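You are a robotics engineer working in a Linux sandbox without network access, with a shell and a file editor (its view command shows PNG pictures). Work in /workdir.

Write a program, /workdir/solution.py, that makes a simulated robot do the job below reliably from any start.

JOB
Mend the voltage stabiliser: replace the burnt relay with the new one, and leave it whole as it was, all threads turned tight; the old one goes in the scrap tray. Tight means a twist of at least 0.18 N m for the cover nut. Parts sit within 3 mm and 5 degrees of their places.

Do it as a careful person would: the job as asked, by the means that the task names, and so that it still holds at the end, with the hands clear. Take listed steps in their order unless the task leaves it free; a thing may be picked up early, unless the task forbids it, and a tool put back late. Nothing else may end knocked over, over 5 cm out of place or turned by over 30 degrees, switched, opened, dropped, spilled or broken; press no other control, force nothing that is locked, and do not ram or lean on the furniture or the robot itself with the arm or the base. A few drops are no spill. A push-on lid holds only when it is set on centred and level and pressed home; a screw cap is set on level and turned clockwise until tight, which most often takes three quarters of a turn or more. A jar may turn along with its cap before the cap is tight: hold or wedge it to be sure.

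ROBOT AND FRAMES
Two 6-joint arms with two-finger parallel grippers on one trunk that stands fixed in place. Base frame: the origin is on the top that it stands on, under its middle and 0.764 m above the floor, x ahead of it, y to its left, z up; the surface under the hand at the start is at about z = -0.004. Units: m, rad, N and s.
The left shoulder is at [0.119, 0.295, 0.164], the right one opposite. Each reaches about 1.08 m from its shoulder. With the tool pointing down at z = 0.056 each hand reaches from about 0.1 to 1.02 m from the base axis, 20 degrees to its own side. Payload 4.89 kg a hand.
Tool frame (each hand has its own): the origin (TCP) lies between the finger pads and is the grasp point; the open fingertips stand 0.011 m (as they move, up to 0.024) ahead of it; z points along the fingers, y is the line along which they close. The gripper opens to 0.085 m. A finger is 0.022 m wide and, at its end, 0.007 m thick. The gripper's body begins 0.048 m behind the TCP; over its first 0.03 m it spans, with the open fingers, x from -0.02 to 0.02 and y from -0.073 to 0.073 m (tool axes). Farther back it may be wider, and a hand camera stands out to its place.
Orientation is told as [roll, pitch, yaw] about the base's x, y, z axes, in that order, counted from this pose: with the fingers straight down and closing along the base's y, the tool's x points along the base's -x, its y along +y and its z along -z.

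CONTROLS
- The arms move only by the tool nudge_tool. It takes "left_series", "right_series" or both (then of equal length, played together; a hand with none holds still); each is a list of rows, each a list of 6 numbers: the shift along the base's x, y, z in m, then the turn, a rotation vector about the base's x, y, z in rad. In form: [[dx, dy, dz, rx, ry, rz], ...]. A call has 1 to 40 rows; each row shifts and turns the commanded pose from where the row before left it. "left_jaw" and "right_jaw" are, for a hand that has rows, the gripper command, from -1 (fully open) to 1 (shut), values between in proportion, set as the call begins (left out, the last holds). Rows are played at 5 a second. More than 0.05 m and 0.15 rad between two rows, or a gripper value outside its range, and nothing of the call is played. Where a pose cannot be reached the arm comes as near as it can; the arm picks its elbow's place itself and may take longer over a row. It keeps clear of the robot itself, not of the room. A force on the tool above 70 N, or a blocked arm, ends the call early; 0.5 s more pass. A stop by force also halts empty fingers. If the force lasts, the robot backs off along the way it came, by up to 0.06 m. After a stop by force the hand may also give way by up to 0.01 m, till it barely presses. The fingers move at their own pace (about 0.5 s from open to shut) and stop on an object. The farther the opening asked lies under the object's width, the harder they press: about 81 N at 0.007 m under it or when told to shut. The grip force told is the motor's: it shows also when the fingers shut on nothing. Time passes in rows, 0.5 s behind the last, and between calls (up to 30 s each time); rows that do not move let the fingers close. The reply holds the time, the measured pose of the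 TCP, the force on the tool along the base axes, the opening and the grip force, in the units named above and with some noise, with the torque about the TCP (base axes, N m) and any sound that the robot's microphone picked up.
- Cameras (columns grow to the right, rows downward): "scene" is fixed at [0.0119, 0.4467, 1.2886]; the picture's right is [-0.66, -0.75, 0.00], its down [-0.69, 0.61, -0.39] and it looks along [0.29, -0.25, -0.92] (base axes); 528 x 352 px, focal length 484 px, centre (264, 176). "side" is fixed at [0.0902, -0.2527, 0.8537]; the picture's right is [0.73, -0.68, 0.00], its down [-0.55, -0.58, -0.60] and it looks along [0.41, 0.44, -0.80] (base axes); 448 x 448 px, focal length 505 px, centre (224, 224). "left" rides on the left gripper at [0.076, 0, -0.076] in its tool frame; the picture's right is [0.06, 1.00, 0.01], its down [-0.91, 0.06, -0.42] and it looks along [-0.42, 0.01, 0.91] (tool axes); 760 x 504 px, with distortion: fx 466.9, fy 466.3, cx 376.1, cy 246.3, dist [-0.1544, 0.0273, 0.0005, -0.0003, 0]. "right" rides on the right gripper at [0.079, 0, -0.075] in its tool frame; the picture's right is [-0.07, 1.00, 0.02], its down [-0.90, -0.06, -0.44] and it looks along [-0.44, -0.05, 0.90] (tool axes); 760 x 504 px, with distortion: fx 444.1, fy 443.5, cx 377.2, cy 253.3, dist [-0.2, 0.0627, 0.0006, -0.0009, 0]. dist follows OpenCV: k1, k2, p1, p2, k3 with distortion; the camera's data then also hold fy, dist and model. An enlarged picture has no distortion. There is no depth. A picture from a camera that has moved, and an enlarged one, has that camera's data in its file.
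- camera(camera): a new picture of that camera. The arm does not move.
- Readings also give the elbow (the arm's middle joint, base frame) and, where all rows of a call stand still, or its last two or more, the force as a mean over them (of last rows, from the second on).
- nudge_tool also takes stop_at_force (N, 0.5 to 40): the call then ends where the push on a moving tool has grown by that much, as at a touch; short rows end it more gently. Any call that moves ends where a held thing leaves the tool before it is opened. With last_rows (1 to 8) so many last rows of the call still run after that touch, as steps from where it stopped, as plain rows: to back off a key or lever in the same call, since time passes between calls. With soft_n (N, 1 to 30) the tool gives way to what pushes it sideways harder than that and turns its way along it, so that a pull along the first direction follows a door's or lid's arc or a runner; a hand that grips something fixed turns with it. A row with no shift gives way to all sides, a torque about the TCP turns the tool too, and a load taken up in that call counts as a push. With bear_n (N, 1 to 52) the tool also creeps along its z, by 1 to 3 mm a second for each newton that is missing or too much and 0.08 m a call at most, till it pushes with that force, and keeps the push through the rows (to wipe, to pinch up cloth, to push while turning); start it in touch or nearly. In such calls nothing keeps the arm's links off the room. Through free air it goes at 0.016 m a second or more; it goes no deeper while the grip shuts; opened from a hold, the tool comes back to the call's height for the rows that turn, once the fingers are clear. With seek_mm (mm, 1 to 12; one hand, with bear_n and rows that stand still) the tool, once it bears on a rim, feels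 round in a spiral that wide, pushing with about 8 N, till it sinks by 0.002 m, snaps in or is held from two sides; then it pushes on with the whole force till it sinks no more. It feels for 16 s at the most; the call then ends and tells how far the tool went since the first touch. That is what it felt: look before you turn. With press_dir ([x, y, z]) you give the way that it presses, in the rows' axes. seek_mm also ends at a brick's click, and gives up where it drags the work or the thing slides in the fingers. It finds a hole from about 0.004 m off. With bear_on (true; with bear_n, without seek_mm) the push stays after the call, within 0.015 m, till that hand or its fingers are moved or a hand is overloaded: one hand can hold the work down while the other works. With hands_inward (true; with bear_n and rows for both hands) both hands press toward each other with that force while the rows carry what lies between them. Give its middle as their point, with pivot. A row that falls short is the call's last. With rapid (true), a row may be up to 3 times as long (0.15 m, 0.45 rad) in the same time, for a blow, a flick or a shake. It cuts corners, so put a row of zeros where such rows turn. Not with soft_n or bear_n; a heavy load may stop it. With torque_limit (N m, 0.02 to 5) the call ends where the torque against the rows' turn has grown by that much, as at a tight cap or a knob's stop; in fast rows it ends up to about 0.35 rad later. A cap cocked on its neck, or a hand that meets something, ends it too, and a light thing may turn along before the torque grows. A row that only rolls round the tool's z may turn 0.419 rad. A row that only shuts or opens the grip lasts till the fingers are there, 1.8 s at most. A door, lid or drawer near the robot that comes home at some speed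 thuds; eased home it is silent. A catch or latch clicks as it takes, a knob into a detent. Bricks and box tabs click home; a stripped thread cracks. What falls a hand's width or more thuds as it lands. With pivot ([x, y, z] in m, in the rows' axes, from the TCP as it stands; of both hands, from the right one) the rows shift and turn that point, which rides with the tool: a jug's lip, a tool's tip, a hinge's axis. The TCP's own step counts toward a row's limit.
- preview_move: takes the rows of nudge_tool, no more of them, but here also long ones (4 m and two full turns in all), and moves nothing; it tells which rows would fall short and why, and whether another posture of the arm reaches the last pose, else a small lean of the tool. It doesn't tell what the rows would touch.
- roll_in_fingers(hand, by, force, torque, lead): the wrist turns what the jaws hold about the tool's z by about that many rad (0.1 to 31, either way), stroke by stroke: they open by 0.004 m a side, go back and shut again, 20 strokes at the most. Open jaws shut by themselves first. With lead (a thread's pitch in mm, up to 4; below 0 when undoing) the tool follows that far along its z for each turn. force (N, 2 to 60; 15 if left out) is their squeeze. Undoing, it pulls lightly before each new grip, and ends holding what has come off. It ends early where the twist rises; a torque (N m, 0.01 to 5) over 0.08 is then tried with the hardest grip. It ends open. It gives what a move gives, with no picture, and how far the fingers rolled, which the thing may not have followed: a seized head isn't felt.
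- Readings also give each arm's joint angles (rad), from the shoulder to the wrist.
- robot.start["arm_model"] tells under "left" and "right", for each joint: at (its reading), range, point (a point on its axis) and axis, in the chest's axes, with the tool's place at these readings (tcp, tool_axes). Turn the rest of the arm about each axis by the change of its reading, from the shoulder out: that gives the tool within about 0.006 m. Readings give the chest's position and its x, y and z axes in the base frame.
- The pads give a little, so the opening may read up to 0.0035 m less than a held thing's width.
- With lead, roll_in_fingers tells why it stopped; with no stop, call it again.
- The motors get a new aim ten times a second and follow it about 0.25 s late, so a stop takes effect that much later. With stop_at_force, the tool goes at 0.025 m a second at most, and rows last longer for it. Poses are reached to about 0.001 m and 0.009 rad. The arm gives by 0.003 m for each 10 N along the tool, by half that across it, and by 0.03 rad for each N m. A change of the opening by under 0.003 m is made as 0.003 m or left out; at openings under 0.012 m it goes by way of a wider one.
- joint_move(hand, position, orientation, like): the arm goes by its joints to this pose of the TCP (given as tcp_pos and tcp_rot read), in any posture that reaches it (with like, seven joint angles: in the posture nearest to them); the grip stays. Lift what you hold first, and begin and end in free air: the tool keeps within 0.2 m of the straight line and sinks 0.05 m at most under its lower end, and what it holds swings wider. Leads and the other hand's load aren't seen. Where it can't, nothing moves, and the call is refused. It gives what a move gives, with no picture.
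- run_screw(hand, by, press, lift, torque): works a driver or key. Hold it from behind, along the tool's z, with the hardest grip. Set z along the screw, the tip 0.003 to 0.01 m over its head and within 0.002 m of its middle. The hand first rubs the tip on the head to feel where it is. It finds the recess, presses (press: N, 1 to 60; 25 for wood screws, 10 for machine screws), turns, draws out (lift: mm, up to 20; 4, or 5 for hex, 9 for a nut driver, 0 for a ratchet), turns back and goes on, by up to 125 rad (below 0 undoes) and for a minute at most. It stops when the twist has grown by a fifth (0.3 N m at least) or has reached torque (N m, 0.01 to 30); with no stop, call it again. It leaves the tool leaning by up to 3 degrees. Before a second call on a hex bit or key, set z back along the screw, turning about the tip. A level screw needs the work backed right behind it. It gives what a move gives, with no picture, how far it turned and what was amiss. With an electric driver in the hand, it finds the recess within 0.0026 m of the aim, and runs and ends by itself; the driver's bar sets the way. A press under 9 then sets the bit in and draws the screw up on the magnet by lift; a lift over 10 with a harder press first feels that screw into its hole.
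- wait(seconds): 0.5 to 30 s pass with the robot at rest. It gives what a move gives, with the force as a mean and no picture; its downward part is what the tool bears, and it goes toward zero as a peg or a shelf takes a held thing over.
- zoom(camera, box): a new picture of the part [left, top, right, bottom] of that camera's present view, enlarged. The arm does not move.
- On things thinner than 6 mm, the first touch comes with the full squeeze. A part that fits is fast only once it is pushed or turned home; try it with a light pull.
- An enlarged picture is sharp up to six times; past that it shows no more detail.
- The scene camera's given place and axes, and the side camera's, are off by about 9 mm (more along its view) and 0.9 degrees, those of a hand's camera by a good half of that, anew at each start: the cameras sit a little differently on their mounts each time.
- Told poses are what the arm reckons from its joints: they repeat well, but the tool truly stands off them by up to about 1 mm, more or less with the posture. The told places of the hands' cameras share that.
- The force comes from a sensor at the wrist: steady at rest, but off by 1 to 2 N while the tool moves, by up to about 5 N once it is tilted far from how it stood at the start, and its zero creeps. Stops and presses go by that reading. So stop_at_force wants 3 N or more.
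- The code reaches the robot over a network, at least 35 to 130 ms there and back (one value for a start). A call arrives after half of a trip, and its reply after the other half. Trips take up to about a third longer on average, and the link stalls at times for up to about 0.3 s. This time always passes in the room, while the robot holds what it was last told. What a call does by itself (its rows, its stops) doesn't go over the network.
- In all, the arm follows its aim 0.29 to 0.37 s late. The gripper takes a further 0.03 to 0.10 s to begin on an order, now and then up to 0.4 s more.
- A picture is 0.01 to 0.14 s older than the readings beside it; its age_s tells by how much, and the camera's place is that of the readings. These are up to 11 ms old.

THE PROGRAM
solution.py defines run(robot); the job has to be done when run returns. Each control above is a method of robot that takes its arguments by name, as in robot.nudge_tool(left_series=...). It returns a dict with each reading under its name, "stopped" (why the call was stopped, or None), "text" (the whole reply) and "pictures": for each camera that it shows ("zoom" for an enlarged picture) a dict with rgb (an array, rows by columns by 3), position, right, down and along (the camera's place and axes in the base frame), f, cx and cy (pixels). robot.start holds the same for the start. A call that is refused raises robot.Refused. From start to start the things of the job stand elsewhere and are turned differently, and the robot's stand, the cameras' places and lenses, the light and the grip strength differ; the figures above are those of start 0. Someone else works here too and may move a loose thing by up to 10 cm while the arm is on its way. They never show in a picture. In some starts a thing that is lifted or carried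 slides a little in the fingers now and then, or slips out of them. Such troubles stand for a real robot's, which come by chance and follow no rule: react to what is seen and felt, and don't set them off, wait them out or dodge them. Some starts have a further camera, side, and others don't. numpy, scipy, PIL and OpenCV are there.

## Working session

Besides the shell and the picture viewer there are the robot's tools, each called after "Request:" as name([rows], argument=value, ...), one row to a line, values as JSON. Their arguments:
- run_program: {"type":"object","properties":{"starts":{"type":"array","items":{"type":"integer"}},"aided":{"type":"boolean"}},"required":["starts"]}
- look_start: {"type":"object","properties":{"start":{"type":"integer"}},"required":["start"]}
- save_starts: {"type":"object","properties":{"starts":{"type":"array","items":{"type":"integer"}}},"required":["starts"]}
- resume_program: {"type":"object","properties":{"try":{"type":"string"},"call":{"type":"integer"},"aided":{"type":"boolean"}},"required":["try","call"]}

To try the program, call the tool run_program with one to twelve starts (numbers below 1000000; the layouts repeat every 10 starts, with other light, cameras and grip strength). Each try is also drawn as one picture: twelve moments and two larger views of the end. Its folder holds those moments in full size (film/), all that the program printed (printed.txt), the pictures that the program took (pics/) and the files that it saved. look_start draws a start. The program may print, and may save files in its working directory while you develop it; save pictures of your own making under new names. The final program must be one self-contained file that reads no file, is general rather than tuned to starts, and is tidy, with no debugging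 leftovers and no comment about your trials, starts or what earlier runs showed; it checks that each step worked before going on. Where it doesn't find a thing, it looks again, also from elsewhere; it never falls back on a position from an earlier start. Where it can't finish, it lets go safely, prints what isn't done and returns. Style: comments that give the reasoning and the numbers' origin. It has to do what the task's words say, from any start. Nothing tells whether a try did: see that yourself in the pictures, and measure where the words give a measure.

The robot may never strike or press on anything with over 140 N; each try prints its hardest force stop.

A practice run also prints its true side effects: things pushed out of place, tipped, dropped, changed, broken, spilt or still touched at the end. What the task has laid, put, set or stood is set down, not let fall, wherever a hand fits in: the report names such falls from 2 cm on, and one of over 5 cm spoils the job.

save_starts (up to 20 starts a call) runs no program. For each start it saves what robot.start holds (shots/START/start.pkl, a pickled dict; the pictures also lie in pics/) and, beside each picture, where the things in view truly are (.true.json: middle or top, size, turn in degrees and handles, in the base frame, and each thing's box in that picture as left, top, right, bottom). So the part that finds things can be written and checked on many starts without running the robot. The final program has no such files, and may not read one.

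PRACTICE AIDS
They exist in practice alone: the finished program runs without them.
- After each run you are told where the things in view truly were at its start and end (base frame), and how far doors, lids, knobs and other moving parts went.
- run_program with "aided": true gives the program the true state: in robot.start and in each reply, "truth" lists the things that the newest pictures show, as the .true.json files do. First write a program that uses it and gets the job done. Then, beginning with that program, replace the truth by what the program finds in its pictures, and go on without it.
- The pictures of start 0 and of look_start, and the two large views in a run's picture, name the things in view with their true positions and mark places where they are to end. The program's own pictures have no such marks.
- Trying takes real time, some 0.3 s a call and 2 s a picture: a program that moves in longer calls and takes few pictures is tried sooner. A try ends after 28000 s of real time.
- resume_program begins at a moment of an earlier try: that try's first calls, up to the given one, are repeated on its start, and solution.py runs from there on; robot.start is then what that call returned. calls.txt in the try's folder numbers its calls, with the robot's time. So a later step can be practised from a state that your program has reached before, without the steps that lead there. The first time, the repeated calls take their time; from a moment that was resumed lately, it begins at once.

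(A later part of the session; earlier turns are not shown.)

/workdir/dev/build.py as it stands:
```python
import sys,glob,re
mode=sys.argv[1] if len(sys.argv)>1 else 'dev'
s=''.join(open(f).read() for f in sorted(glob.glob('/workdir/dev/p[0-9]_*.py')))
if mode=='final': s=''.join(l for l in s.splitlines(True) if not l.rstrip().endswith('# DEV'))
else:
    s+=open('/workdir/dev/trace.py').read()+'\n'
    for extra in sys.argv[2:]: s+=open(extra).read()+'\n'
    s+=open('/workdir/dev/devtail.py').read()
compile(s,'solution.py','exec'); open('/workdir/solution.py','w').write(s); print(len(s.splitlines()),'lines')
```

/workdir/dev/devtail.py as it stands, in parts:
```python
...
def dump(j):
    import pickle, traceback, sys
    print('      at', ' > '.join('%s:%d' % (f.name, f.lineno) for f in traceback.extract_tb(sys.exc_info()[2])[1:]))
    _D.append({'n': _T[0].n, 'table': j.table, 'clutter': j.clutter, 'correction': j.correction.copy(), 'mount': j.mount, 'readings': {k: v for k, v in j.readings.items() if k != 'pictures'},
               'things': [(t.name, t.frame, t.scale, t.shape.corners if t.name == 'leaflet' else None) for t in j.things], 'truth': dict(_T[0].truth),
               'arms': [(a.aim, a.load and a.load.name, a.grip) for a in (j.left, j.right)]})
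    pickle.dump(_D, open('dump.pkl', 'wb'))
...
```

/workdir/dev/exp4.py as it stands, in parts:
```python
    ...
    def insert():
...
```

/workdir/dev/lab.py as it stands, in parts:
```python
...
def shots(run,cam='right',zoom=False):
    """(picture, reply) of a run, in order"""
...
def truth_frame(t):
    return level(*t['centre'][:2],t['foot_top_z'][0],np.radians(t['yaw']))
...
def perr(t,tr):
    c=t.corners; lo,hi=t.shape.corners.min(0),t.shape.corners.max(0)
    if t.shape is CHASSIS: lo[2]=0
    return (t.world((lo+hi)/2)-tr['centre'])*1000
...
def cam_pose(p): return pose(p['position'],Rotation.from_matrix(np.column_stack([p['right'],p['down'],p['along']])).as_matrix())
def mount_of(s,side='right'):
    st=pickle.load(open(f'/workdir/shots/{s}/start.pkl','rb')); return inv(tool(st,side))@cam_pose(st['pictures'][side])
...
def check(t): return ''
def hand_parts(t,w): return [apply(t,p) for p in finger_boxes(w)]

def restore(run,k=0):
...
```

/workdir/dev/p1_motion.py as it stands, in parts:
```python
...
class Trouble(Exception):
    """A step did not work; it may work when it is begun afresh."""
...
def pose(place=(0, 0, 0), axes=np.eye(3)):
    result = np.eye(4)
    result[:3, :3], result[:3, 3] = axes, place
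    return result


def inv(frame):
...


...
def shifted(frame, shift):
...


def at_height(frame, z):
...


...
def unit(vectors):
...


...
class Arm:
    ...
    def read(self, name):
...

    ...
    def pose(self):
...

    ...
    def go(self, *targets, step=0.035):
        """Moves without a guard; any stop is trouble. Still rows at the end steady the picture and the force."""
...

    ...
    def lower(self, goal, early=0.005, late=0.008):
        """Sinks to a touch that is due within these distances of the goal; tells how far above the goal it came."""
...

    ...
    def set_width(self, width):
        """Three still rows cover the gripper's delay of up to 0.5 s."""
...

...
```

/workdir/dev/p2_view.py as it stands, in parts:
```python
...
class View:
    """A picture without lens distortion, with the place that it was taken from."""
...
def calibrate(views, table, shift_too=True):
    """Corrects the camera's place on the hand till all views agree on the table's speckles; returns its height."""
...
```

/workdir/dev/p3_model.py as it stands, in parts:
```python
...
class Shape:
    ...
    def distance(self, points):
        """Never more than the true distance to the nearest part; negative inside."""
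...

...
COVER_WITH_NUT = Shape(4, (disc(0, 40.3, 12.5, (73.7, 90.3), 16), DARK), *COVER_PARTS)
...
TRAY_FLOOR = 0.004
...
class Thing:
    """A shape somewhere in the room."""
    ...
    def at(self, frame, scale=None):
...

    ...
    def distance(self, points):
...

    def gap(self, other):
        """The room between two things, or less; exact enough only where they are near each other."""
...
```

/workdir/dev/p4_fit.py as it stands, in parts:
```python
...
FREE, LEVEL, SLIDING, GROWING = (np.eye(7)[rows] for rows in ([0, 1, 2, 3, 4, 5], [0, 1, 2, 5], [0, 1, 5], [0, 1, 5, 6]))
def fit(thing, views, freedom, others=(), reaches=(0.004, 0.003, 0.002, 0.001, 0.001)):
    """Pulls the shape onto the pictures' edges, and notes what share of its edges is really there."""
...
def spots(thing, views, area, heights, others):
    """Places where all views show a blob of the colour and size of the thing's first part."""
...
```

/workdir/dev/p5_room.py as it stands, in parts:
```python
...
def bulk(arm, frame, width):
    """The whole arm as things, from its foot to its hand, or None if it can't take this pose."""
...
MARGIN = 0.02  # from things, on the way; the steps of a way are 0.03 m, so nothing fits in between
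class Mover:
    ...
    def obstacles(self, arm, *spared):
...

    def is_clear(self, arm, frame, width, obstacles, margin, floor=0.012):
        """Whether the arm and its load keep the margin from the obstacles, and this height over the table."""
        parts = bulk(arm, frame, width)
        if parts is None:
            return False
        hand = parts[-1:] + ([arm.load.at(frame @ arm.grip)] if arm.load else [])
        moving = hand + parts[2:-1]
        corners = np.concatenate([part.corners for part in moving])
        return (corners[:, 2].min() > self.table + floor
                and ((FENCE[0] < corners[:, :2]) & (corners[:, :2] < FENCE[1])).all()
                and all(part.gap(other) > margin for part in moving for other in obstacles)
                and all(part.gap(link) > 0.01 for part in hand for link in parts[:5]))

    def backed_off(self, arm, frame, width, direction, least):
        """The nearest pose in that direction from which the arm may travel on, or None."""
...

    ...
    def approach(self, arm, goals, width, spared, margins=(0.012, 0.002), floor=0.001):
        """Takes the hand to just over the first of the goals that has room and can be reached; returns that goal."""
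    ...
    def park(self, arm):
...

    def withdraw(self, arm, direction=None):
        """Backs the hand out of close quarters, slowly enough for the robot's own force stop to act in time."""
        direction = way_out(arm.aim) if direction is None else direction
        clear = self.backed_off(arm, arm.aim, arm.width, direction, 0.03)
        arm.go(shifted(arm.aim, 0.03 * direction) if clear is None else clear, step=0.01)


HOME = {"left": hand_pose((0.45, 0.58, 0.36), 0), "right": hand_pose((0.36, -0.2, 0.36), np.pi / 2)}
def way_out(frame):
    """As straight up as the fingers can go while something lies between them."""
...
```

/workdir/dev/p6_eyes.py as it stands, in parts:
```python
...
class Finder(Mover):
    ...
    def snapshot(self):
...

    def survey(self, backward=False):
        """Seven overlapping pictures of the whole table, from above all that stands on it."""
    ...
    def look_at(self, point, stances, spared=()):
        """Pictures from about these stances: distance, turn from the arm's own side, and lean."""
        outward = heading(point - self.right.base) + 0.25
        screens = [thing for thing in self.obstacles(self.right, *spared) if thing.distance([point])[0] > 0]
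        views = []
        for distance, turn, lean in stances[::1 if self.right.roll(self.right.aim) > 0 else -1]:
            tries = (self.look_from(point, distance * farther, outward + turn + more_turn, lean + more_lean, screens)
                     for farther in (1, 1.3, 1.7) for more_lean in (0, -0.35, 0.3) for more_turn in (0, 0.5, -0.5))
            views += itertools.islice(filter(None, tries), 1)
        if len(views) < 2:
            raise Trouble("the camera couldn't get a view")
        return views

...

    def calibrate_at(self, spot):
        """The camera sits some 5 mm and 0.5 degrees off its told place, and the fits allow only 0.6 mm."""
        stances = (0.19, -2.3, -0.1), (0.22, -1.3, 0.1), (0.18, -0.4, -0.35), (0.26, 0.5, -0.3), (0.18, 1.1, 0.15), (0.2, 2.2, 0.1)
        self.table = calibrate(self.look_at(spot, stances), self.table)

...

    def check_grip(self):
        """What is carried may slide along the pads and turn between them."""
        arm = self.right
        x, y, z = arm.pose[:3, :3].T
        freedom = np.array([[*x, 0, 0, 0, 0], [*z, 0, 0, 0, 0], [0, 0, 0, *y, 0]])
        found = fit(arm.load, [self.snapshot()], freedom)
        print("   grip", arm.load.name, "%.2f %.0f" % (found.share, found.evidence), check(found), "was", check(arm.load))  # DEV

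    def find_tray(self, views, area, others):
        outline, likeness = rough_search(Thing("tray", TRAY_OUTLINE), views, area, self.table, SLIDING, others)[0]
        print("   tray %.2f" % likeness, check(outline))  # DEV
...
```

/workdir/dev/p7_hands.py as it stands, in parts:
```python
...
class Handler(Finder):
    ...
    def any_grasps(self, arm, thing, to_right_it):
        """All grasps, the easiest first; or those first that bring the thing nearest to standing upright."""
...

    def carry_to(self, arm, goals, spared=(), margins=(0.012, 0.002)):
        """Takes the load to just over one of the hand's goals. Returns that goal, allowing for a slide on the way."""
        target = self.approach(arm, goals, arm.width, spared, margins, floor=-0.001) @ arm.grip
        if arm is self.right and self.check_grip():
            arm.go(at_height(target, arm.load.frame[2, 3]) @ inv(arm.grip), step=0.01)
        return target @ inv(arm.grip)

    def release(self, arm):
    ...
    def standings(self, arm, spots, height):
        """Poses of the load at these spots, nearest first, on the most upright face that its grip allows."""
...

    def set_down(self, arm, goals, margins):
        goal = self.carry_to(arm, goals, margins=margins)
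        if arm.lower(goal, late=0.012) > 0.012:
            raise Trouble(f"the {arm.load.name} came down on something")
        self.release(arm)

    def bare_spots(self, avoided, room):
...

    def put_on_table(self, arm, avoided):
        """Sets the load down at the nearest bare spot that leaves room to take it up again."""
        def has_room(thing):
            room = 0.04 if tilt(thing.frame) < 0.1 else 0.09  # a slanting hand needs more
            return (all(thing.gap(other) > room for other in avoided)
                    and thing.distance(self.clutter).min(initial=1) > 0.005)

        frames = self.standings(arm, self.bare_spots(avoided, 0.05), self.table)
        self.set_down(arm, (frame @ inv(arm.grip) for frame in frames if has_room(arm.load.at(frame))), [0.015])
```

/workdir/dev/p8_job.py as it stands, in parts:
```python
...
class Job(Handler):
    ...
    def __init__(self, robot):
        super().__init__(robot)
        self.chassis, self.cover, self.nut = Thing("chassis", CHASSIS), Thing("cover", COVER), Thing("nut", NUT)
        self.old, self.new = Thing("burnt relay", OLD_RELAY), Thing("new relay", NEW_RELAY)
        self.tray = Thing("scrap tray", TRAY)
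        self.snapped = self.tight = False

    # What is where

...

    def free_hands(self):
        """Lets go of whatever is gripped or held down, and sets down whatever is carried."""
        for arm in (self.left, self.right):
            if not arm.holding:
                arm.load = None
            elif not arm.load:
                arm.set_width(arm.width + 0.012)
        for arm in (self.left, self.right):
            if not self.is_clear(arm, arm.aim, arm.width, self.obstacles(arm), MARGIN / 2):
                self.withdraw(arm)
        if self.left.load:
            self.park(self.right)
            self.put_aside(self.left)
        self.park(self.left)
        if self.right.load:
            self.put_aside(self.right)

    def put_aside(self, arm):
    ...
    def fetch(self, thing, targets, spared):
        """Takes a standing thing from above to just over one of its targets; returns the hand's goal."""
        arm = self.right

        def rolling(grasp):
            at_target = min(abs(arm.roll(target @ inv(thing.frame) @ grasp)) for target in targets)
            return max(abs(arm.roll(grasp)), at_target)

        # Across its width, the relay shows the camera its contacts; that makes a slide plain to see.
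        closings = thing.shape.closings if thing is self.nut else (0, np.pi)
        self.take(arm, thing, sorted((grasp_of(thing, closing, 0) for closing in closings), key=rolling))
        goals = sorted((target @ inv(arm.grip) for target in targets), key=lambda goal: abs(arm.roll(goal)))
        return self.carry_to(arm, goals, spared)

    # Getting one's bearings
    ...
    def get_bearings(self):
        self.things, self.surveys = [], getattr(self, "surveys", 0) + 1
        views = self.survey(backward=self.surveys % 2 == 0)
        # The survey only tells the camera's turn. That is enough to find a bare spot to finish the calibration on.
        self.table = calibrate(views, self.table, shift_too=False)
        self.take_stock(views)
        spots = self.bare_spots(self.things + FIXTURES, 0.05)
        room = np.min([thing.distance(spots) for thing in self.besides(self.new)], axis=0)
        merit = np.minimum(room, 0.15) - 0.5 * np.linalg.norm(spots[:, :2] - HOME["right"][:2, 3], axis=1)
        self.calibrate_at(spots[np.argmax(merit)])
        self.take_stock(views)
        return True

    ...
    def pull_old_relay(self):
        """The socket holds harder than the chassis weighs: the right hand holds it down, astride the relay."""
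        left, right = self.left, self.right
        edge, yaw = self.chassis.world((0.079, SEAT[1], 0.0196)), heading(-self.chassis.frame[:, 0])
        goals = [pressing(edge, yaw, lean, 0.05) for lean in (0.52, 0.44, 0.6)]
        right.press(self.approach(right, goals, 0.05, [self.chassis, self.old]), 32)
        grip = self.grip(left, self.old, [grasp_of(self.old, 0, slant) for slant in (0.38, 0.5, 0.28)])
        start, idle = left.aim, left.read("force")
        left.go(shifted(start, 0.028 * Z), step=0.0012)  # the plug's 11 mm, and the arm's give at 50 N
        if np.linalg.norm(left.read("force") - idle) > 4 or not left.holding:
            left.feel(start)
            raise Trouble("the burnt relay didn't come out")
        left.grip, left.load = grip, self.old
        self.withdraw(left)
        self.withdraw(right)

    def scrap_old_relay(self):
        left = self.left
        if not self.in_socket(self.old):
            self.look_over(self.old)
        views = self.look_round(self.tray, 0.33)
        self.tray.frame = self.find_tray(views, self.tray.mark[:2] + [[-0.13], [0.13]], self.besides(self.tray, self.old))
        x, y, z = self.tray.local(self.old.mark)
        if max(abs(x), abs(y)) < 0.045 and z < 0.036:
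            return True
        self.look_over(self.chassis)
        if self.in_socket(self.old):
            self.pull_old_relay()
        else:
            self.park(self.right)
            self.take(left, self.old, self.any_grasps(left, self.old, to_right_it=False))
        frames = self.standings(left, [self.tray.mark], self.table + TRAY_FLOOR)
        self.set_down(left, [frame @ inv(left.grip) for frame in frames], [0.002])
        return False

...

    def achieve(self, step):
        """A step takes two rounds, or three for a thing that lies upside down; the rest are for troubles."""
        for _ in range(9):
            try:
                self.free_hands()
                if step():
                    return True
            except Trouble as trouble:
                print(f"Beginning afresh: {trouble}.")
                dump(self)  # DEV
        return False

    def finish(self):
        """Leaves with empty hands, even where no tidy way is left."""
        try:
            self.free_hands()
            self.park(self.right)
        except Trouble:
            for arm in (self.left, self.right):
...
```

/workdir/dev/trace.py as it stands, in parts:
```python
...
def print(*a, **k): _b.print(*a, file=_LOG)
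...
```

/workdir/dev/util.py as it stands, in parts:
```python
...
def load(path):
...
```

```bash
cd /workdir && grep -E "^#(89|95|96|97) " runs/018_start6/trace.txt | cut -c1-500; grep -E "^#(26[2-9]) " runs/018_start0/trace.txt | cut -c1-60 >/dev/null; sed -n '/ 268/p' runs/018_start0/calls.txt | cut -c1-300; awk '/glance nut/,/done: take the nut off/' runs/018_start0/trace.txt | grep -v preview | cut -c1-180 | sed -n '1,8p;16,40p'
```

```text
#89 preview every row is in reach
#95 t160 nudge r [0.2253, -0.2111, 0.056] [0.0, -0.784, 2.014] F [-0.5, -3.9, 0.6] T [0.33, -0.06, -0.31] w 0.0507 0.0  right hand out of reach, approached as far as the arm can: row 3 (row 3: the arm would meet the robot's body; short by 0.005 m and 0.0 rad)
#96 preview right hand would fall short: row 1, 2, 3, 4, 5, 6, 7 (row 1: the arm would meet the robot's body; short by 0.0
#97 preview right hand would fall short: row 1, 7 (row 1: the arm would meet the robot's body; short by 0.015 m and 0.0 ra
157 268.4 s nudge_tool
   glance nut 0.89 34 @[450 133  84] tilt 0 ERR [-0.7 -0.2  0.1] yaw 2.0 truetilt 0
#153 t254 nudge r [0.4491, 0.134, 0.1036] [0.002, 0.005, 0.761] F [-0.5, -0.3, 0.2] T [0.03, -0.07, 0.02] w 0.0385 0.1 {'stop_at_force': 6} 
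#154 t256 nudge r [0.4495, 0.1335, 0.1038] [0.002, 0.003, -0.595] F [-0.1, 0.0, 0.1] T [-0.01, -0.02, 0.01] w 0.0385 0.0 {'right_jaw': 0.106} 
#155 t260 nudge r [0.4509, 0.1331, 0.1045] [-0.003, 0.005, -2.676] F [3.3, -2.1, 1.5] T [0.13, -0.19, -0.02] w 0.0245 81.1 {'right_jaw': 1.0} 
#156 t264 nudge r [0.4498, 0.1334, 0.1041] [0.0, 0.003, -0.591] F [-0.6, 0.0, -0.1] T [0.0, -0.1, 0.01] w 0.0382 0.1 {'right_jaw': 0.106} 
#157 t268 nudge r [0.4505, 0.1328, 0.1049] [0.004, 0.005, -2.677] F [1.8, -2.0, -0.2] T [0.04, -0.07, -0.01] w 0.0245 80.5 {'right_jaw': 1.0} 
#158 t272 nudge r [0.4496, 0.1336, 0.1042] [0.003, 0.002, -0.593] F [-0.6, 0.1, 0.0] T [-0.02, -0.06, 0.01] w 0.0382 0.0 {'right_jaw': 0.106} 
#159 t277 nudge r [0.4509, 0.1332, 0.1051] [0.007, 0.002, -2.674] F [3.7, 2.5, 0.1] T [-0.27, -0.32, -0.01] w 0.0245 81.6 {'right_jaw': 1.0} 
#167 t310 nudge r [0.4502, 0.1328, 0.1076] [-0.002, -0.002, -2.679] F [-2.5, -3.7, 0.5] T [-0.03, 0.0, 0.0] w 0.0245 80.3 {'right_jaw': 1.0} 
#168 t314 nudge r [0.4507, 0.1335, 0.1075] [0.0, -0.002, -0.59] F [-0.6, -0.2, -0.2] T [0.01, -0.1, -0.01] w 0.0382 0.0 {'right_jaw': 0.106} 
#169 t318 nudge r [0.4503, 0.1326, 0.108] [0.005, -0.002, -2.679] F [-3.6, -2.8, -0.1] T [-0.21, -0.29, -0.03] w 0.0245 80.7 {'right_jaw': 1.0} 
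#170 t319 nudge r [0.4502, 0.1326, 0.108] [0.007, -0.002, -2.677] F [-1.4, -0.8, -0.1] T [-0.08, -0.07, -0.01] w 0.0245 81.1 {'stop_at_force': 4} stopped in row 3 (right hand): TOU
#171 t323 nudge r [0.4517, 0.1328, 0.1082] [-0.011, 0.003, -0.597] F [-0.6, 0.1, -0.2] T [-0.05, -0.1, 0.01] w 0.0382 0.0 {'right_jaw': 0.106} 
#172 t327 nudge r [0.4496, 0.1322, 0.1085] [-0.009, 0.0, -2.676] F [-2.6, -3.8, 0.8] T [0.05, 0.08, -0.03] w 0.0245 81.3 {'right_jaw': 1.0} 
#173 t328 nudge r [0.4497, 0.1322, 0.1085] [-0.009, -0.002, -2.67] F [-3.2, -2.6, -0.4] T [-0.05, 0.0, -0.01] w 0.0245 80.6 {'stop_at_force': 4} stopped in row 3 (right hand): TOUC
#174 t332 nudge r [0.4513, 0.1335, 0.1084] [0.002, 0.005, -0.599] F [-0.3, -0.4, -0.3] T [0.03, -0.05, 0.01] w 0.0382 0.1 {'right_jaw': 0.106} 
#175 t337 nudge r [0.4503, 0.1329, 0.1093] [0.005, -0.004, -2.674] F [-3.8, -3.3, -0.1] T [-0.12, -0.03, 0.01] w 0.0245 81.0 {'right_jaw': 1.0} 
#176 t338 nudge r [0.4513, 0.1338, 0.1172] [0.001, 0.002, -2.677] F [-0.4, 0.0, -0.8] T [-0.04, -0.09, 0.0] w 0.0245 80.6 {'stop_at_force': 4} 
#177 t343 nudge l [0.415, 0.2251, 0.2661] [0.004, -0.7, -1.918] F [0.0, -0.2, -0.5] T [0.0, 0.02, 0.02] w 0.0 64.8  
#178 t349 nudge r [0.4509, 0.1335, 0.3429] [0.001, 0.002, -2.677] F [-0.5, -0.1, -1.0] T [-0.02, -0.08, 0.01] w 0.0245 80.6  
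#180 t354 nudge l [0.4504, 0.5799, 0.3604] [-0.005, 0.002, 0.0] F [-0.3, -0.2, 0.1] T [0.03, -0.05, 0.02] w 0.0 64.0  
#182 t358 nudge r [0.5199, 0.08, 0.0537] [0.005, -0.001, 2.559] F [-0.3, -0.1, -0.1] T [-0.03, -0.02, 0.01] w 0.0245 81.0  
   grip nut 0.61 15 @[517  82  32] tilt 7 ERR [-4.1  1.9 -2.6] yaw -58.7 truetilt 0 was @[520  80  35] tilt 0 ERR [-1.2 -0.1 -0.1] yaw -58.9 truetilt 0
#184 t360 nudge r [0.5207, 0.0805, 0.0291] [0.005, -0.001, 2.559] F [-0.2, -0.1, 0.1] T [-0.03, -0.04, 0.01] w 0.0245 80.5 {'stop_at_force': 6} 
#185 t362 nudge r [0.5207, 0.081, 0.0227] [0.005, -0.001, 2.559] F [0.2, 0.2, 0.8] T [-0.05, -0.03, 0.01] w 0.0245 80.7 {'stop_at_force': 4} stopped in row 6 (right hand): TOUCH
#186 t363 nudge r [0.5207, 0.081, 0.0227] [0.005, -0.001, 2.559] F [0.0, 0.0, 0.2] T [-0.03, -0.02, 0.01] w 0.0432 0.0 {'right_jaw': 0.0} 
#187 t366 nudge r [0.5201, 0.0807, 0.0677] [0.005, -0.001, 2.559] F [-0.5, -0.3, -1.0] T [0.04, -0.08, 0.01] w 0.0432 0.1  
#189 t367 nudge r [0.52, 0.0807, 0.0676] [0.005, -0.001, 2.559] F [-0.8, -0.3, -1.0] T [0.02, -0.12, 0.0] w 0.0432 0.0  
#190 t369 nudge r [0.52, 0.0807, 0.0676] [0.005, -0.001, 2.559] F [-0.5, -0.3, -1.0] T [0.03, -0.09, 0.01] w 0.085 0.1 {'right_jaw': -1.0} 
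#191 t371 nudge r [0.5074, 0.0738, 0.0807] [-0.002, -0.098, 2.97] F [-0.6, 0.0, -0.3] T [-0.03, -0.09, 0.0] w 0.085 0.0  
#194 t376 nudge r [0.5093, 0.0789, 0.1243] [0.002, -0.096, 1.075] F [-0.7, 0.0, -0.7] T [-0.02, -0.13, 0.01] w 0.085 0.2  
#197 t381 nudge r [0.5359, 0.0785, 0.0808] [-0.003, -0.103, -0.82] F [0.0, -0.2, -0.3] T [0.0, -0.02, 0.02] w 0.085 0.0  
   refit nut 0.68 88 @[521  81   4] tilt 0 ERR [ 0.  -0.4  0.1] yaw -59.7 truetilt 0
```

View /workdir/runs/018_start6/film.png

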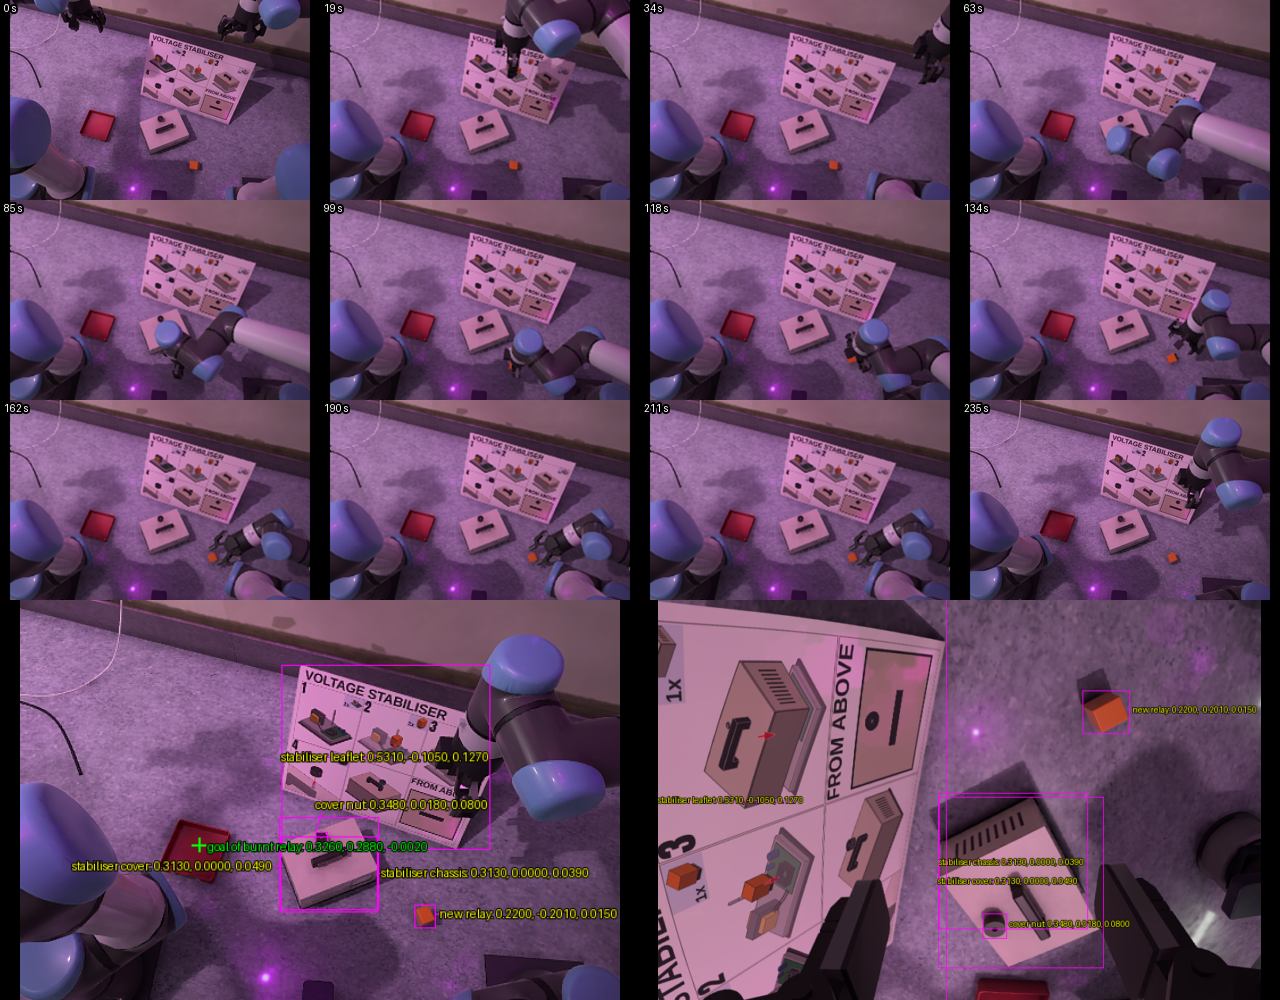

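```bash
cd /workdir && cat > tmp/t10.py <<'E'
exec(open('/workdir/dev/lab.py').read())
j=restore('runs/018_start6'); a=j.right
print(j.readings['right_joint angles'])
for dz in (-0.025,0,0.02):
    P=bulk(a,shifted(a.pose,dz*Z),0.05)
    print(np.array([[P[k].gap(P[i]) for i in range(5)] for k in range(4,8)])*1000)
for run in ('017_start0','018_start0','018_start5','018_start6'):
    S=shots('runs/'+run); s=int(run.split('start')[1]); M=mount_of(s); C=np.eye(4); T={}
    for p,l in S[:7]: T.update(l['T'])
    V=[View(p,C,hand_parts(cam_pose(p)@inv(M),0.085)) for p,l in S[:13]]
    for name,vs in (('close',V[7:]),('all',V),('half',V[:7:2]+V[7:])):
        C[:]=np.eye(4); t0=time.time(); z=calibrate(vs,0); t1=time.time()-t0
        sc=T['stabiliser chassis']['size'][0]/.1775
        lid=fit(Thing('b',COVER_WITH_NUT,truth_frame(T['stabiliser cover']),sc),V[:7],FREE)
        print(run,name,perr(lid,T['stabiliser cover']),'%.2f %.1fs'%(lid.share,t1))
E
python tmp/t10.py | cut -c1-75
```

```text
[-0.354, -0.379, 0.0, 2.721, 1.721, 1.056, -2.538]
[[ 53.01  50.02  31.12 -58.44  -0.  ]
 [ 53.98  52.79  40.78 113.8  -40.45]
 [ 69.78  44.64  14.85 178.55  42.7 ]
 [ 98.64  20.23  46.35 146.61  52.95]]
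[[ 77.35  69.44  31.43 -58.43  -0.  ]
 [ 78.98  71.11  56.84 113.8  -40.43]
 [ 87.58  63.45  35.76 180.1   42.83]
 [ 98.64  15.34  34.75 144.02  56.57]]
[[ 97.97  81.04  31.45 -58.45  -0.  ]
 [ 97.64  85.77  67.68 113.8  -40.44]
 [ 96.85  78.61  39.45 180.56  42.92]
 [ 98.64   3.92  29.05 140.98  54.69]]
   calibration [-2.7  7.2  3.8  6.4  7.5  5.3 -4.2] 0.93 [171, 215, 202, 10
017_start0 close [ 0.54 -0.95 -0.34] 0.76 1.2s
   calibration [-2.8  6.9  4.3  5.4  7.9  4.7 -4.2] 0.85 [714, 375, 168, 59
017_start0 all [ 0.35 -0.79 -0.37] 0.76 4.2s
   calibration [-2.8  6.8  4.3  5.2  8.   4.5 -4.2] 0.89 [375, 59, 5, 1, 0,
017_start0 half [ 0.29 -0.81 -0.23] 0.76 2.0s
   calibration [-3.   7.3  3.7  6.4 10.6 -1.5 -4.2] 0.94 [177, 207, 186, 99
018_start0 close [-2.1  -0.8  -0.62] 0.63 1.2s
   calibration [-2.7  6.9  4.4  5.2  8.   4.7 -4.2] 0.83 [721, 361, 163, 60
018_start0 all [ 0.24 -0.77 -0.4 ] 0.76 4.4s
   calibration [-2.6  7.   4.4  5.5  8.   4.3 -4.2] 0.88 [361, 60, 12, 1, 0
018_start0 half [ 0.17 -0.83 -0.5 ] 0.76 2.1s
   calibration [-3.4  0.8 -2.8 -7.9  0.4 -1.6 -9.3] 0.97 [106, 177, 146, 64
018_start5 close [ 1.02 -0.43 -1.06] 0.85 1.3s
   calibration [-3.6  0.8 -3.1 -8.1  1.1 -3.  -9.3] 0.88 [387, 181, 108, 30
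018_start5 all [ 0.68 -0.56 -0.82] 0.85 4.2s
   calibration [-3.6  0.8 -3.1 -8.1  1.3 -3.4 -9.3] 0.93 [181, 30, 1, 0, 0,
018_start5 half [ 0.58 -0.57 -0.88] 0.85 1.9s
   calibration [ 1.8 -1.2  7.8 -7.2 -8.1 -4.7 -5.8] 0.96 [167, 120, 151, 17
018_start6 close [ 0.11  0.2  -1.6 ] 0.83 1.3s
   calibration [ 1.9 -1.2  7.5 -7.3 -8.4 -2.8 -5.9] 0.9 [781, 419, 191, 83,
018_start6 all [ 0.34  0.32 -1.08] 0.83 4.0s
   calibration [ 1.9 -1.2  7.5 -7.2 -8.5 -2.8 -5.9] 0.94 [419, 83, 16, 0, 0
018_start6 half [ 0.35  0.32 -1.14] 0.83 1.7s
```

```bash
cd /workdir && cat > dev/ed.py <<'E'
def sub(name, *pairs):
    import glob
    p = glob.glob('/workdir/dev/%s_*.py' % name)[0]; s = open(p).read()
    for a, b in zip(pairs[::2], pairs[1::2]):
        assert s.count(a) == 1, (s.count(a), a)
        s = s.replace(a, b)
    open(p, 'w').write(s)
def redef(name, head, text):
    """replace the def that begins with this line"""
    import glob, re
    p = glob.glob('/workdir/dev/%s_*.py' % name)[0]; L = open(p).read().split('\n')
    i = [k for k, l in enumerate(L) if l.strip().startswith(head)]; assert len(i) == 1, (head, i); i = i[0]
    ind = len(L[i]) - len(L[i].lstrip()); j = i + 1
    while j < len(L) and (not L[j].strip() or len(L[j]) - len(L[j].lstrip()) > ind): j += 1
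    while not L[j - 1].strip(): j -= 1
    if not text:
        while j < len(L) and not L[j].strip(): j += 1
    open(p, 'w').write('\n'.join(L[:i] + (text.strip('\n').split('\n') if text else []) + L[j:]))
E
cat > tmp/e.py <<'E'
import sys; sys.path.insert(0,'/workdir/dev')
from ed import *
sub('p5','''all(part.gap(link) > 0.01 for part in hand for link in parts[:5]))''','''all(part.gap(link) > 0.028 for part in hand for link in parts[:3])  # the robot itself halts at 0.016
                and all(part.gap(parts[4]) > 0.01 for part in hand))''')
redef('p5','def withdraw','''
    def withdraw(self, arm, direction=None):
        """Backs the hand out of close quarters by the shorter way, slowly enough for the robot's own force stop."""
        ways = [direction] if direction is not None else [way_out(arm.aim)] + ([] if arm.load else [-arm.aim[:3, 2]])
        exits = [frame for way in ways if (frame := self.backed_off(arm, arm.aim, arm.width, way, 0.03)) is not None]
        arm.go(min(exits, key=lambda frame: np.linalg.norm(frame - arm.aim), default=shifted(arm.aim, 0.03 * ways[0])), step=0.01)
''')
sub('p6','''        screens = [thing for thing in self.obstacles(self.right, *spared) if thing.distance([point])[0] > 0]
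''','''        screens = [thing for thing in self.obstacles(self.right, *spared)
                   if thing.shape.radius > 0.05 and thing.distance([point])[0] > 0]
''','''    def calibrate_at(self, spot):''','''    def calibrate_at(self, spot, survey):''',
'''calibrate(self.look_at(spot, stances), self.table)''','''calibrate(survey[::2] + self.look_at(spot, stances), self.table)''')
redef('p6','def check_grip','''
    def check_grip(self):
        """What is carried may slide between the pads. One picture shows that only across its line of sight."""
        arm, view = self.right, self.snapshot()
        across = unit(np.cross(arm.load.mark - view.place, arm.pose[:3, 1]))
        found = fit(arm.load, [view], np.array([[*across, 0, 0, 0, 0]]))
        print("   grip", arm.load.name, "%.2f %.0f moved %.1f" % (found.share, found.evidence, 1000 * (found.mark - arm.load.mark) @ across), "was", check(arm.load))  # DEV
        if found.evidence < 0 or np.linalg.norm(found.mark - arm.load.mark) > 0.002:
            raise Trouble(f"the {arm.load.name} slid in the fingers")
''')
redef('p7','def carry_to','')
redef('p7','def set_down','''
    def set_down(self, arm, frames, margin):
        goal = self.approach(arm, (frame @ inv(arm.grip) for frame in frames), arm.width, (), [margin], floor=-0.001)
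        if arm.lower(goal, late=0.012) > 0.022:  # what has slid in the fingers touches early, but not that early
            raise Trouble(f"the {arm.load.name} came down on something")
        self.release(arm)
''')
redef('p7','def put_on_table','''
    def put_on_table(self, arm, avoided):
        """Sets the load down at the nearest bare spot that leaves the right hand room to take it up again."""
        def has_room(thing):
            return (all(thing.gap(other) > 0.04 for other in avoided) and thing.distance(self.clutter).min(initial=1) > 0.005
                    and any(self.is_clear(arm, grasp, 0.06, self.obstacles(arm), 0.025, floor=-0.1)
                            for grasp in self.any_grasps(arm, thing, to_right_it=arm is self.right)[:2]))

        frames = self.standings(arm, self.bare_spots(avoided, 0.05), self.table)
        self.set_down(arm, (frame for frame in frames if has_room(arm.load.at(frame))), 0.025)
'''.replace('leaves the right hand room','leaves room'))
sub('p8','''        return self.carry_to(arm, goals, spared)
''','''        goal = self.approach(arm, goals, arm.width, spared)
        self.check_grip()
        return goal
''','''        frames = self.standings(left, [self.tray.mark], self.table + TRAY_FLOOR)
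        self.set_down(left, [frame @ inv(left.grip) for frame in frames], [0.002])
''','''        self.set_down(left, self.standings(left, [self.tray.mark], self.table + TRAY_FLOOR), 0.002)
''','''        start, idle = left.aim, left.read("force")
''','''        start, idle = left.aim, left.read("force")[2]
''','''        if np.linalg.norm(left.read("force") - idle) > 4 or not left.holding:''','''        if idle - left.read("force")[2] > 6 or not left.holding:''',
'''        self.withdraw(left)
        self.withdraw(right)
''','''        self.withdraw(right)
        self.withdraw(left)
''','''self.calibrate_at(spots[np.argmax(merit)])''','''self.calibrate_at(spots[np.argmax(merit)], views)''',
'''        self.things, self.surveys = [], getattr(self, "surveys", 0) + 1
        views = self.survey(backward=self.surveys % 2 == 0)
''','''        self.things = []
        for arm in (self.right, self.left):
            arm.go(at_height(arm.aim, 0.38))
        views = self.survey(backward=next(self.survey_ways))
''','''        self.snapped = self.tight = False
''','''        self.snapped = self.tight = False
        self.survey_ways = itertools.cycle([False, True])
''')
redef('p8','def free_hands','''
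    def free_hands(self):
        """Lets go of whatever is gripped or held down, and sets down whatever is carried."""
        for arm in (self.left, self.right):
            if not arm.holding:
                arm.load = None
            elif not arm.load:
                arm.set_width(arm.width + 0.012)
        for arm in (self.right, self.left) if self.left.load else (self.left, self.right):
            if not self.is_clear(arm, arm.aim, arm.width, self.obstacles(arm), MARGIN / 2):
                self.withdraw(arm)
            if arm.load:
                self.put_aside(arm)
            if arm is self.left or self.left.load:
                self.park(arm)
''')
redef('p8','def achieve','''
    def achieve(self, step):
        """A step takes two rounds, or up to four for a thing that lies awkwardly; the rest are for troubles."""
        failed = False
        for _ in range(10):
            try:
                self.free_hands()
                if failed:
                    self.park(self.right)  # other ways are open from there
                if step():
                    return True
                failed = False
            except Trouble as trouble:
                failed = True
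                print(f"Beginning afresh: {trouble}.")
                dump(self)  # DEV
        return False
''')
E
python tmp/e.py; grep -n "at_height(arm.aim, 0.38)" -B2 -A1 dev/p8_job.py
```

```text
128-        self.things = []
129-        for arm in (self.right, self.left):
130:            arm.go(at_height(arm.aim, 0.38))
131-        views = self.survey(backward=next(self.survey_ways))
--
384-             ("screw the nut tight", job.put_nut_on)]
385-    for arm in (job.right, job.left):
386:        arm.go(at_height(arm.aim, 0.38))
387-    while steps and job.achieve(steps[0][1]):
```

```bash
cd /workdir && cat > tmp/e.py <<'E'
import sys; sys.path.insert(0,'/workdir/dev')
from ed import *
sub('p8','''        for arm in (self.right, self.left):
            arm.go(at_height(arm.aim, 0.38))
''','','''    for arm in (job.right, job.left):
        arm.go(at_height(arm.aim, 0.38))
''','''    for arm in (job.right, job.left):
        with contextlib.suppress(Trouble):
            arm.go(at_height(arm.aim, 0.38))  # above all that stands on the table, wherever that may be
''')
E
python tmp/e.py; python dev/build.py
```

```text
1591 lines
```

Request:
run_program(starts=[0,1,2,5,6,7], aided=true)

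```text
start 0: the program ran to its end; ended at 1880 s after 1141 calls; force stops 0; side effects: none; picture: runs/019_start0/film.png
truly, at the start (base frame, m): stabiliser chassis middle [0.413, 0.147, 0.042], turned -110.0 degrees; stabiliser cover middle [0.412, 0.147, 0.052], turned -110.0 degrees; new relay middle [0.314, -0.081, 0.009], turned -75.0 degrees; cover nut middle [0.451, 0.133, 0.084], turned -110.0 degrees; scrap top [0.364, 0.345, 0.0], turned -91.0 degrees; stabiliser leaflet middle [0.688, 0.032, 0.128], turned -90.0 degrees; scrap tray middle [0.364, 0.345, 0.01], turned -91.0 degrees; white lamp wire middle [0.777, 0.795, 0.206]
truly, at the end (base frame, m): stabiliser chassis middle [0.413, 0.145, 0.042], turned -112.0 degrees; stabiliser cover middle [0.414, 0.145, 0.052], turned -112.0 degrees; new relay middle [0.383, 0.11, 0.04], turned -112.0 degrees; cover nut middle [0.451, 0.13, 0.084], turned 75.0 degrees; burnt relay middle [0.364, 0.345, 0.021], turned -111.0 degrees; scrap top [0.364, 0.345, 0.0], turned -91.0 degrees; white lamp wire middle [0.777, 0.795, 0.206]; scrap tray middle [0.364, 0.345, 0.01], turned -91.0 degrees
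Beginning afresh: it slipped out of the fingers. | Beginning afresh: it slipped out of the fingers. | Beginning afresh: it slipped out of the fingers. | The stabiliser is mended.

start 1: the program ran to its end; ended at 1183 s after 610 calls; force stops 0; side effects: none; picture: runs/019_start1/film.png
truly, at the start (base frame, m): stabiliser chassis middle [0.401, 0.114, 0.036], turned -83.0 degrees; stabiliser cover middle [0.401, 0.114, 0.046], turned -83.0 degrees; new relay middle [0.321, -0.072, 0.004], turned -105.0 degrees; cover nut middle [0.441, 0.118, 0.079], turned -109.0 degrees; scrap top [0.28, 0.369, -0.005], turned -70.0 degrees; stabiliser leaflet middle [0.661, 0.241, 0.123], turned -84.0 degrees; scrap tray middle [0.28, 0.369, 0.005], turned -70.0 degrees; white lamp wire middle [0.73, 0.823, 0.201]
truly, at the end (base frame, m): stabiliser chassis middle [0.401, 0.113, 0.036], turned -83.0 degrees; stabiliser cover middle [0.225, 0.12, 0.04], turned -84.0 degrees; new relay middle [0.28, -0.081, 0.012], turned -76.0 degrees; cover nut middle [0.459, 0.279, -0.001], turned 165.0 degrees; burnt relay middle [0.514, -0.04, 0.004], turned 5.0 degrees; scrap top [0.28, 0.369, -0.005], turned -70.0 degrees; white lamp wire middle [0.73, 0.823, 0.201]
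Beginning afresh: it slipped out of the fingers. | Beginning afresh: the left hand has no room to get there. | Beginning afresh: the left hand has no room to get there. | Beginning afresh: the left hand has no room to get there. | Beginning afresh: the left hand has no room to get there. | Not done: put the burnt relay in the scrap tray; plug the new relay in; put the cover on; screw the nut tight.

start 2: the program ran to its end; ended at 1763 s after 946 calls; force stops 0; side effects: none; picture: runs/019_start2/film.png
truly, at the start (base frame, m): stabiliser chassis middle [0.423, 0.108, 0.043], turned -108.0 degrees; stabiliser cover middle [0.423, 0.108, 0.053], turned -108.0 degrees; new relay middle [0.309, -0.086, 0.01], turned -104.0 degrees; cover nut middle [0.463, 0.095, 0.086], turned -108.0 degrees; scrap top [0.373, 0.336, 0.0], turned -85.0 degrees; stabiliser leaflet middle [0.685, -0.006, 0.129], turned -106.0 degrees; scrap tray middle [0.373, 0.336, 0.01], turned -85.0 degrees
truly, at the end (base frame, m): stabiliser chassis middle [0.423, 0.109, 0.043], turned -109.0 degrees; stabiliser cover middle [0.226, 0.098, 0.046], turned -109.0 degrees; new relay middle [0.301, -0.181, 0.018], turned -75.0 degrees; cover nut middle [0.459, -0.099, 0.005], turned 50.0 degrees; burnt relay middle [0.374, 0.336, 0.022], turned -109.0 degrees; scrap top [0.373, 0.336, 0.0], turned -85.0 degrees; scrap tray middle [0.373, 0.336, 0.01], turned -85.0 degrees
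Beginning afresh: the burnt relay wasn't found. | Beginning afresh: the burnt relay wasn't found. | Beginning afresh: the burnt relay wasn't found. | Beginning afresh: the burnt relay wasn't found. | Beginning afresh: the burnt relay wasn't found. | Not done: put the burnt relay in the scrap tray; plug the new relay in; put the cover on; screw the nut tight.

start 5: the program ran to its end; ended at 418 s after 245 calls; force stops 0; side effects: none; picture: runs/019_start5/film.png
truly, at the start (base frame, m): stabiliser chassis middle [0.307, 0.16, 0.036], turned -71.0 degrees; stabiliser cover middle [0.307, 0.16, 0.046], turned -71.0 degrees; new relay middle [0.278, -0.096, 0.004], turned -49.0 degrees; cover nut middle [0.345, 0.172, 0.078], turned -154.0 degrees; scrap top [0.213, 0.376, -0.005], turned -70.0 degrees; stabiliser leaflet middle [0.521, 0.196, 0.123], turned -68.0 degrees; scrap tray middle [0.213, 0.376, 0.005], turned -70.0 degrees; white lamp wire middle [0.572, 0.853, 0.201]
truly, at the end (base frame, m): stabiliser chassis middle [0.307, 0.16, 0.036], turned -71.0 degrees; stabiliser cover middle [0.307, 0.16, 0.046], turned -71.0 degrees; new relay middle [0.26, -0.1, 0.012], turned -50.0 degrees; cover nut middle [0.345, 0.172, 0.078], turned -154.0 degrees; scrap top [0.213, 0.376, -0.005], turned -70.0 degrees; white lamp wire middle [0.572, 0.853, 0.201]
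Beginning afresh: the left hand has no room to get there. | Beginning afresh: the left hand has no room to get there. | Beginning afresh: the left hand has no room to get there. | Beginning afresh: the left hand has no room to get there. | Beginning afresh: the left hand has no room to get there. | Not done: take the nut off; take the cover off; put the burnt relay in the scrap tray; plug the new relay in;

start 6: the program ran to its end; ended at 457 s after 251 calls; force stops 0; side effects: none; picture: runs/019_start6/film.png
truly, at the start (base frame, m): stabiliser chassis middle [0.313, 0.0, 0.039], turned -64.0 degrees; stabiliser cover middle [0.313, 0.0, 0.049], turned -64.0 degrees; new relay middle [0.187, -0.133, 0.007], turned -95.0 degrees; cover nut middle [0.348, 0.018, 0.08], turned -64.0 degrees; scrap top [0.326, 0.288, -0.002], turned -101.0 degrees; stabiliser leaflet middle [0.531, -0.105, 0.127], turned -106.0 degrees; white lamp wire middle [0.843, 0.596, 0.205]; scrap tray middle [0.326, 0.288, 0.009], turned -101.0 degrees
truly, at the end (base frame, m): stabiliser chassis middle [0.313, 0.0, 0.039], turned -64.0 degrees; stabiliser cover middle [0.313, 0.0, 0.049], turned -64.0 degrees; new relay middle [0.241, -0.219, 0.015], turned 115.0 degrees; cover nut middle [0.348, 0.018, 0.08], turned -64.0 degrees; scrap top [0.326, 0.288, -0.002], turned -101.0 degrees; stabiliser leaflet middle [0.531, -0.105, 0.127], turned -106.0 degrees; old tape strip middle [0.088, -0.546, -0.003]
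Beginning afresh: the camera couldn't get a view. | Beginning afresh: the right arm has no way out. | Not done: stand the new relay up; take the nut off; take the cover off; put the burnt relay in the scrap tray;

start 7: the program ran to its end; ended at 801 s after 436 calls; force stops 0; side effects: none; picture: runs/019_start7/film.png
truly, at the start (base frame, m): stabiliser chassis middle [0.428, 0.08, 0.044], turned -94.0 degrees; stabiliser cover middle [0.428, 0.08, 0.054], turned -94.0 degrees; new relay middle [0.321, -0.063, 0.013], turned -92.0 degrees; cover nut middle [0.467, 0.077, 0.087], turned 11.0 degrees; scrap top [0.373, 0.353, 0.004], turned -70.0 degrees; stabiliser leaflet middle [0.637, -0.025, 0.133], turned -84.0 degrees; scrap tray middle [0.373, 0.353, 0.015], turned -70.0 degrees
truly, at the end (base frame, m): stabiliser chassis middle [0.43, 0.08, 0.044], turned -95.0 degrees; stabiliser cover middle [0.195, 0.057, 0.048], turned 116.0 degrees; new relay middle [0.281, -0.061, 0.021], turned -62.0 degrees; cover nut middle [0.279, 0.16, 0.008], turned 86.0 degrees; burnt relay middle [0.412, 0.039, 0.043], turned -95.0 degrees; scrap top [0.373, 0.353, 0.004], turned -70.0 degrees; stabiliser leaflet middle [0.637, -0.025, 0.133], turned -84.0 degrees; scrap tray middle [0.373, 0.353, 0.015], turned -70.0 degrees
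Beginning afresh: it slipped out of the fingers. | Beginning afresh: the left hand has no room to get there. | Beginning afresh: the left hand has no room to get there. | Beginning afresh: it slipped out of the fingers. | Beginning afresh: the left hand has no room to get there. | Not done: put the burnt relay in the scrap tray; plug the new relay in; put the cover on; screw the nut tight.
```

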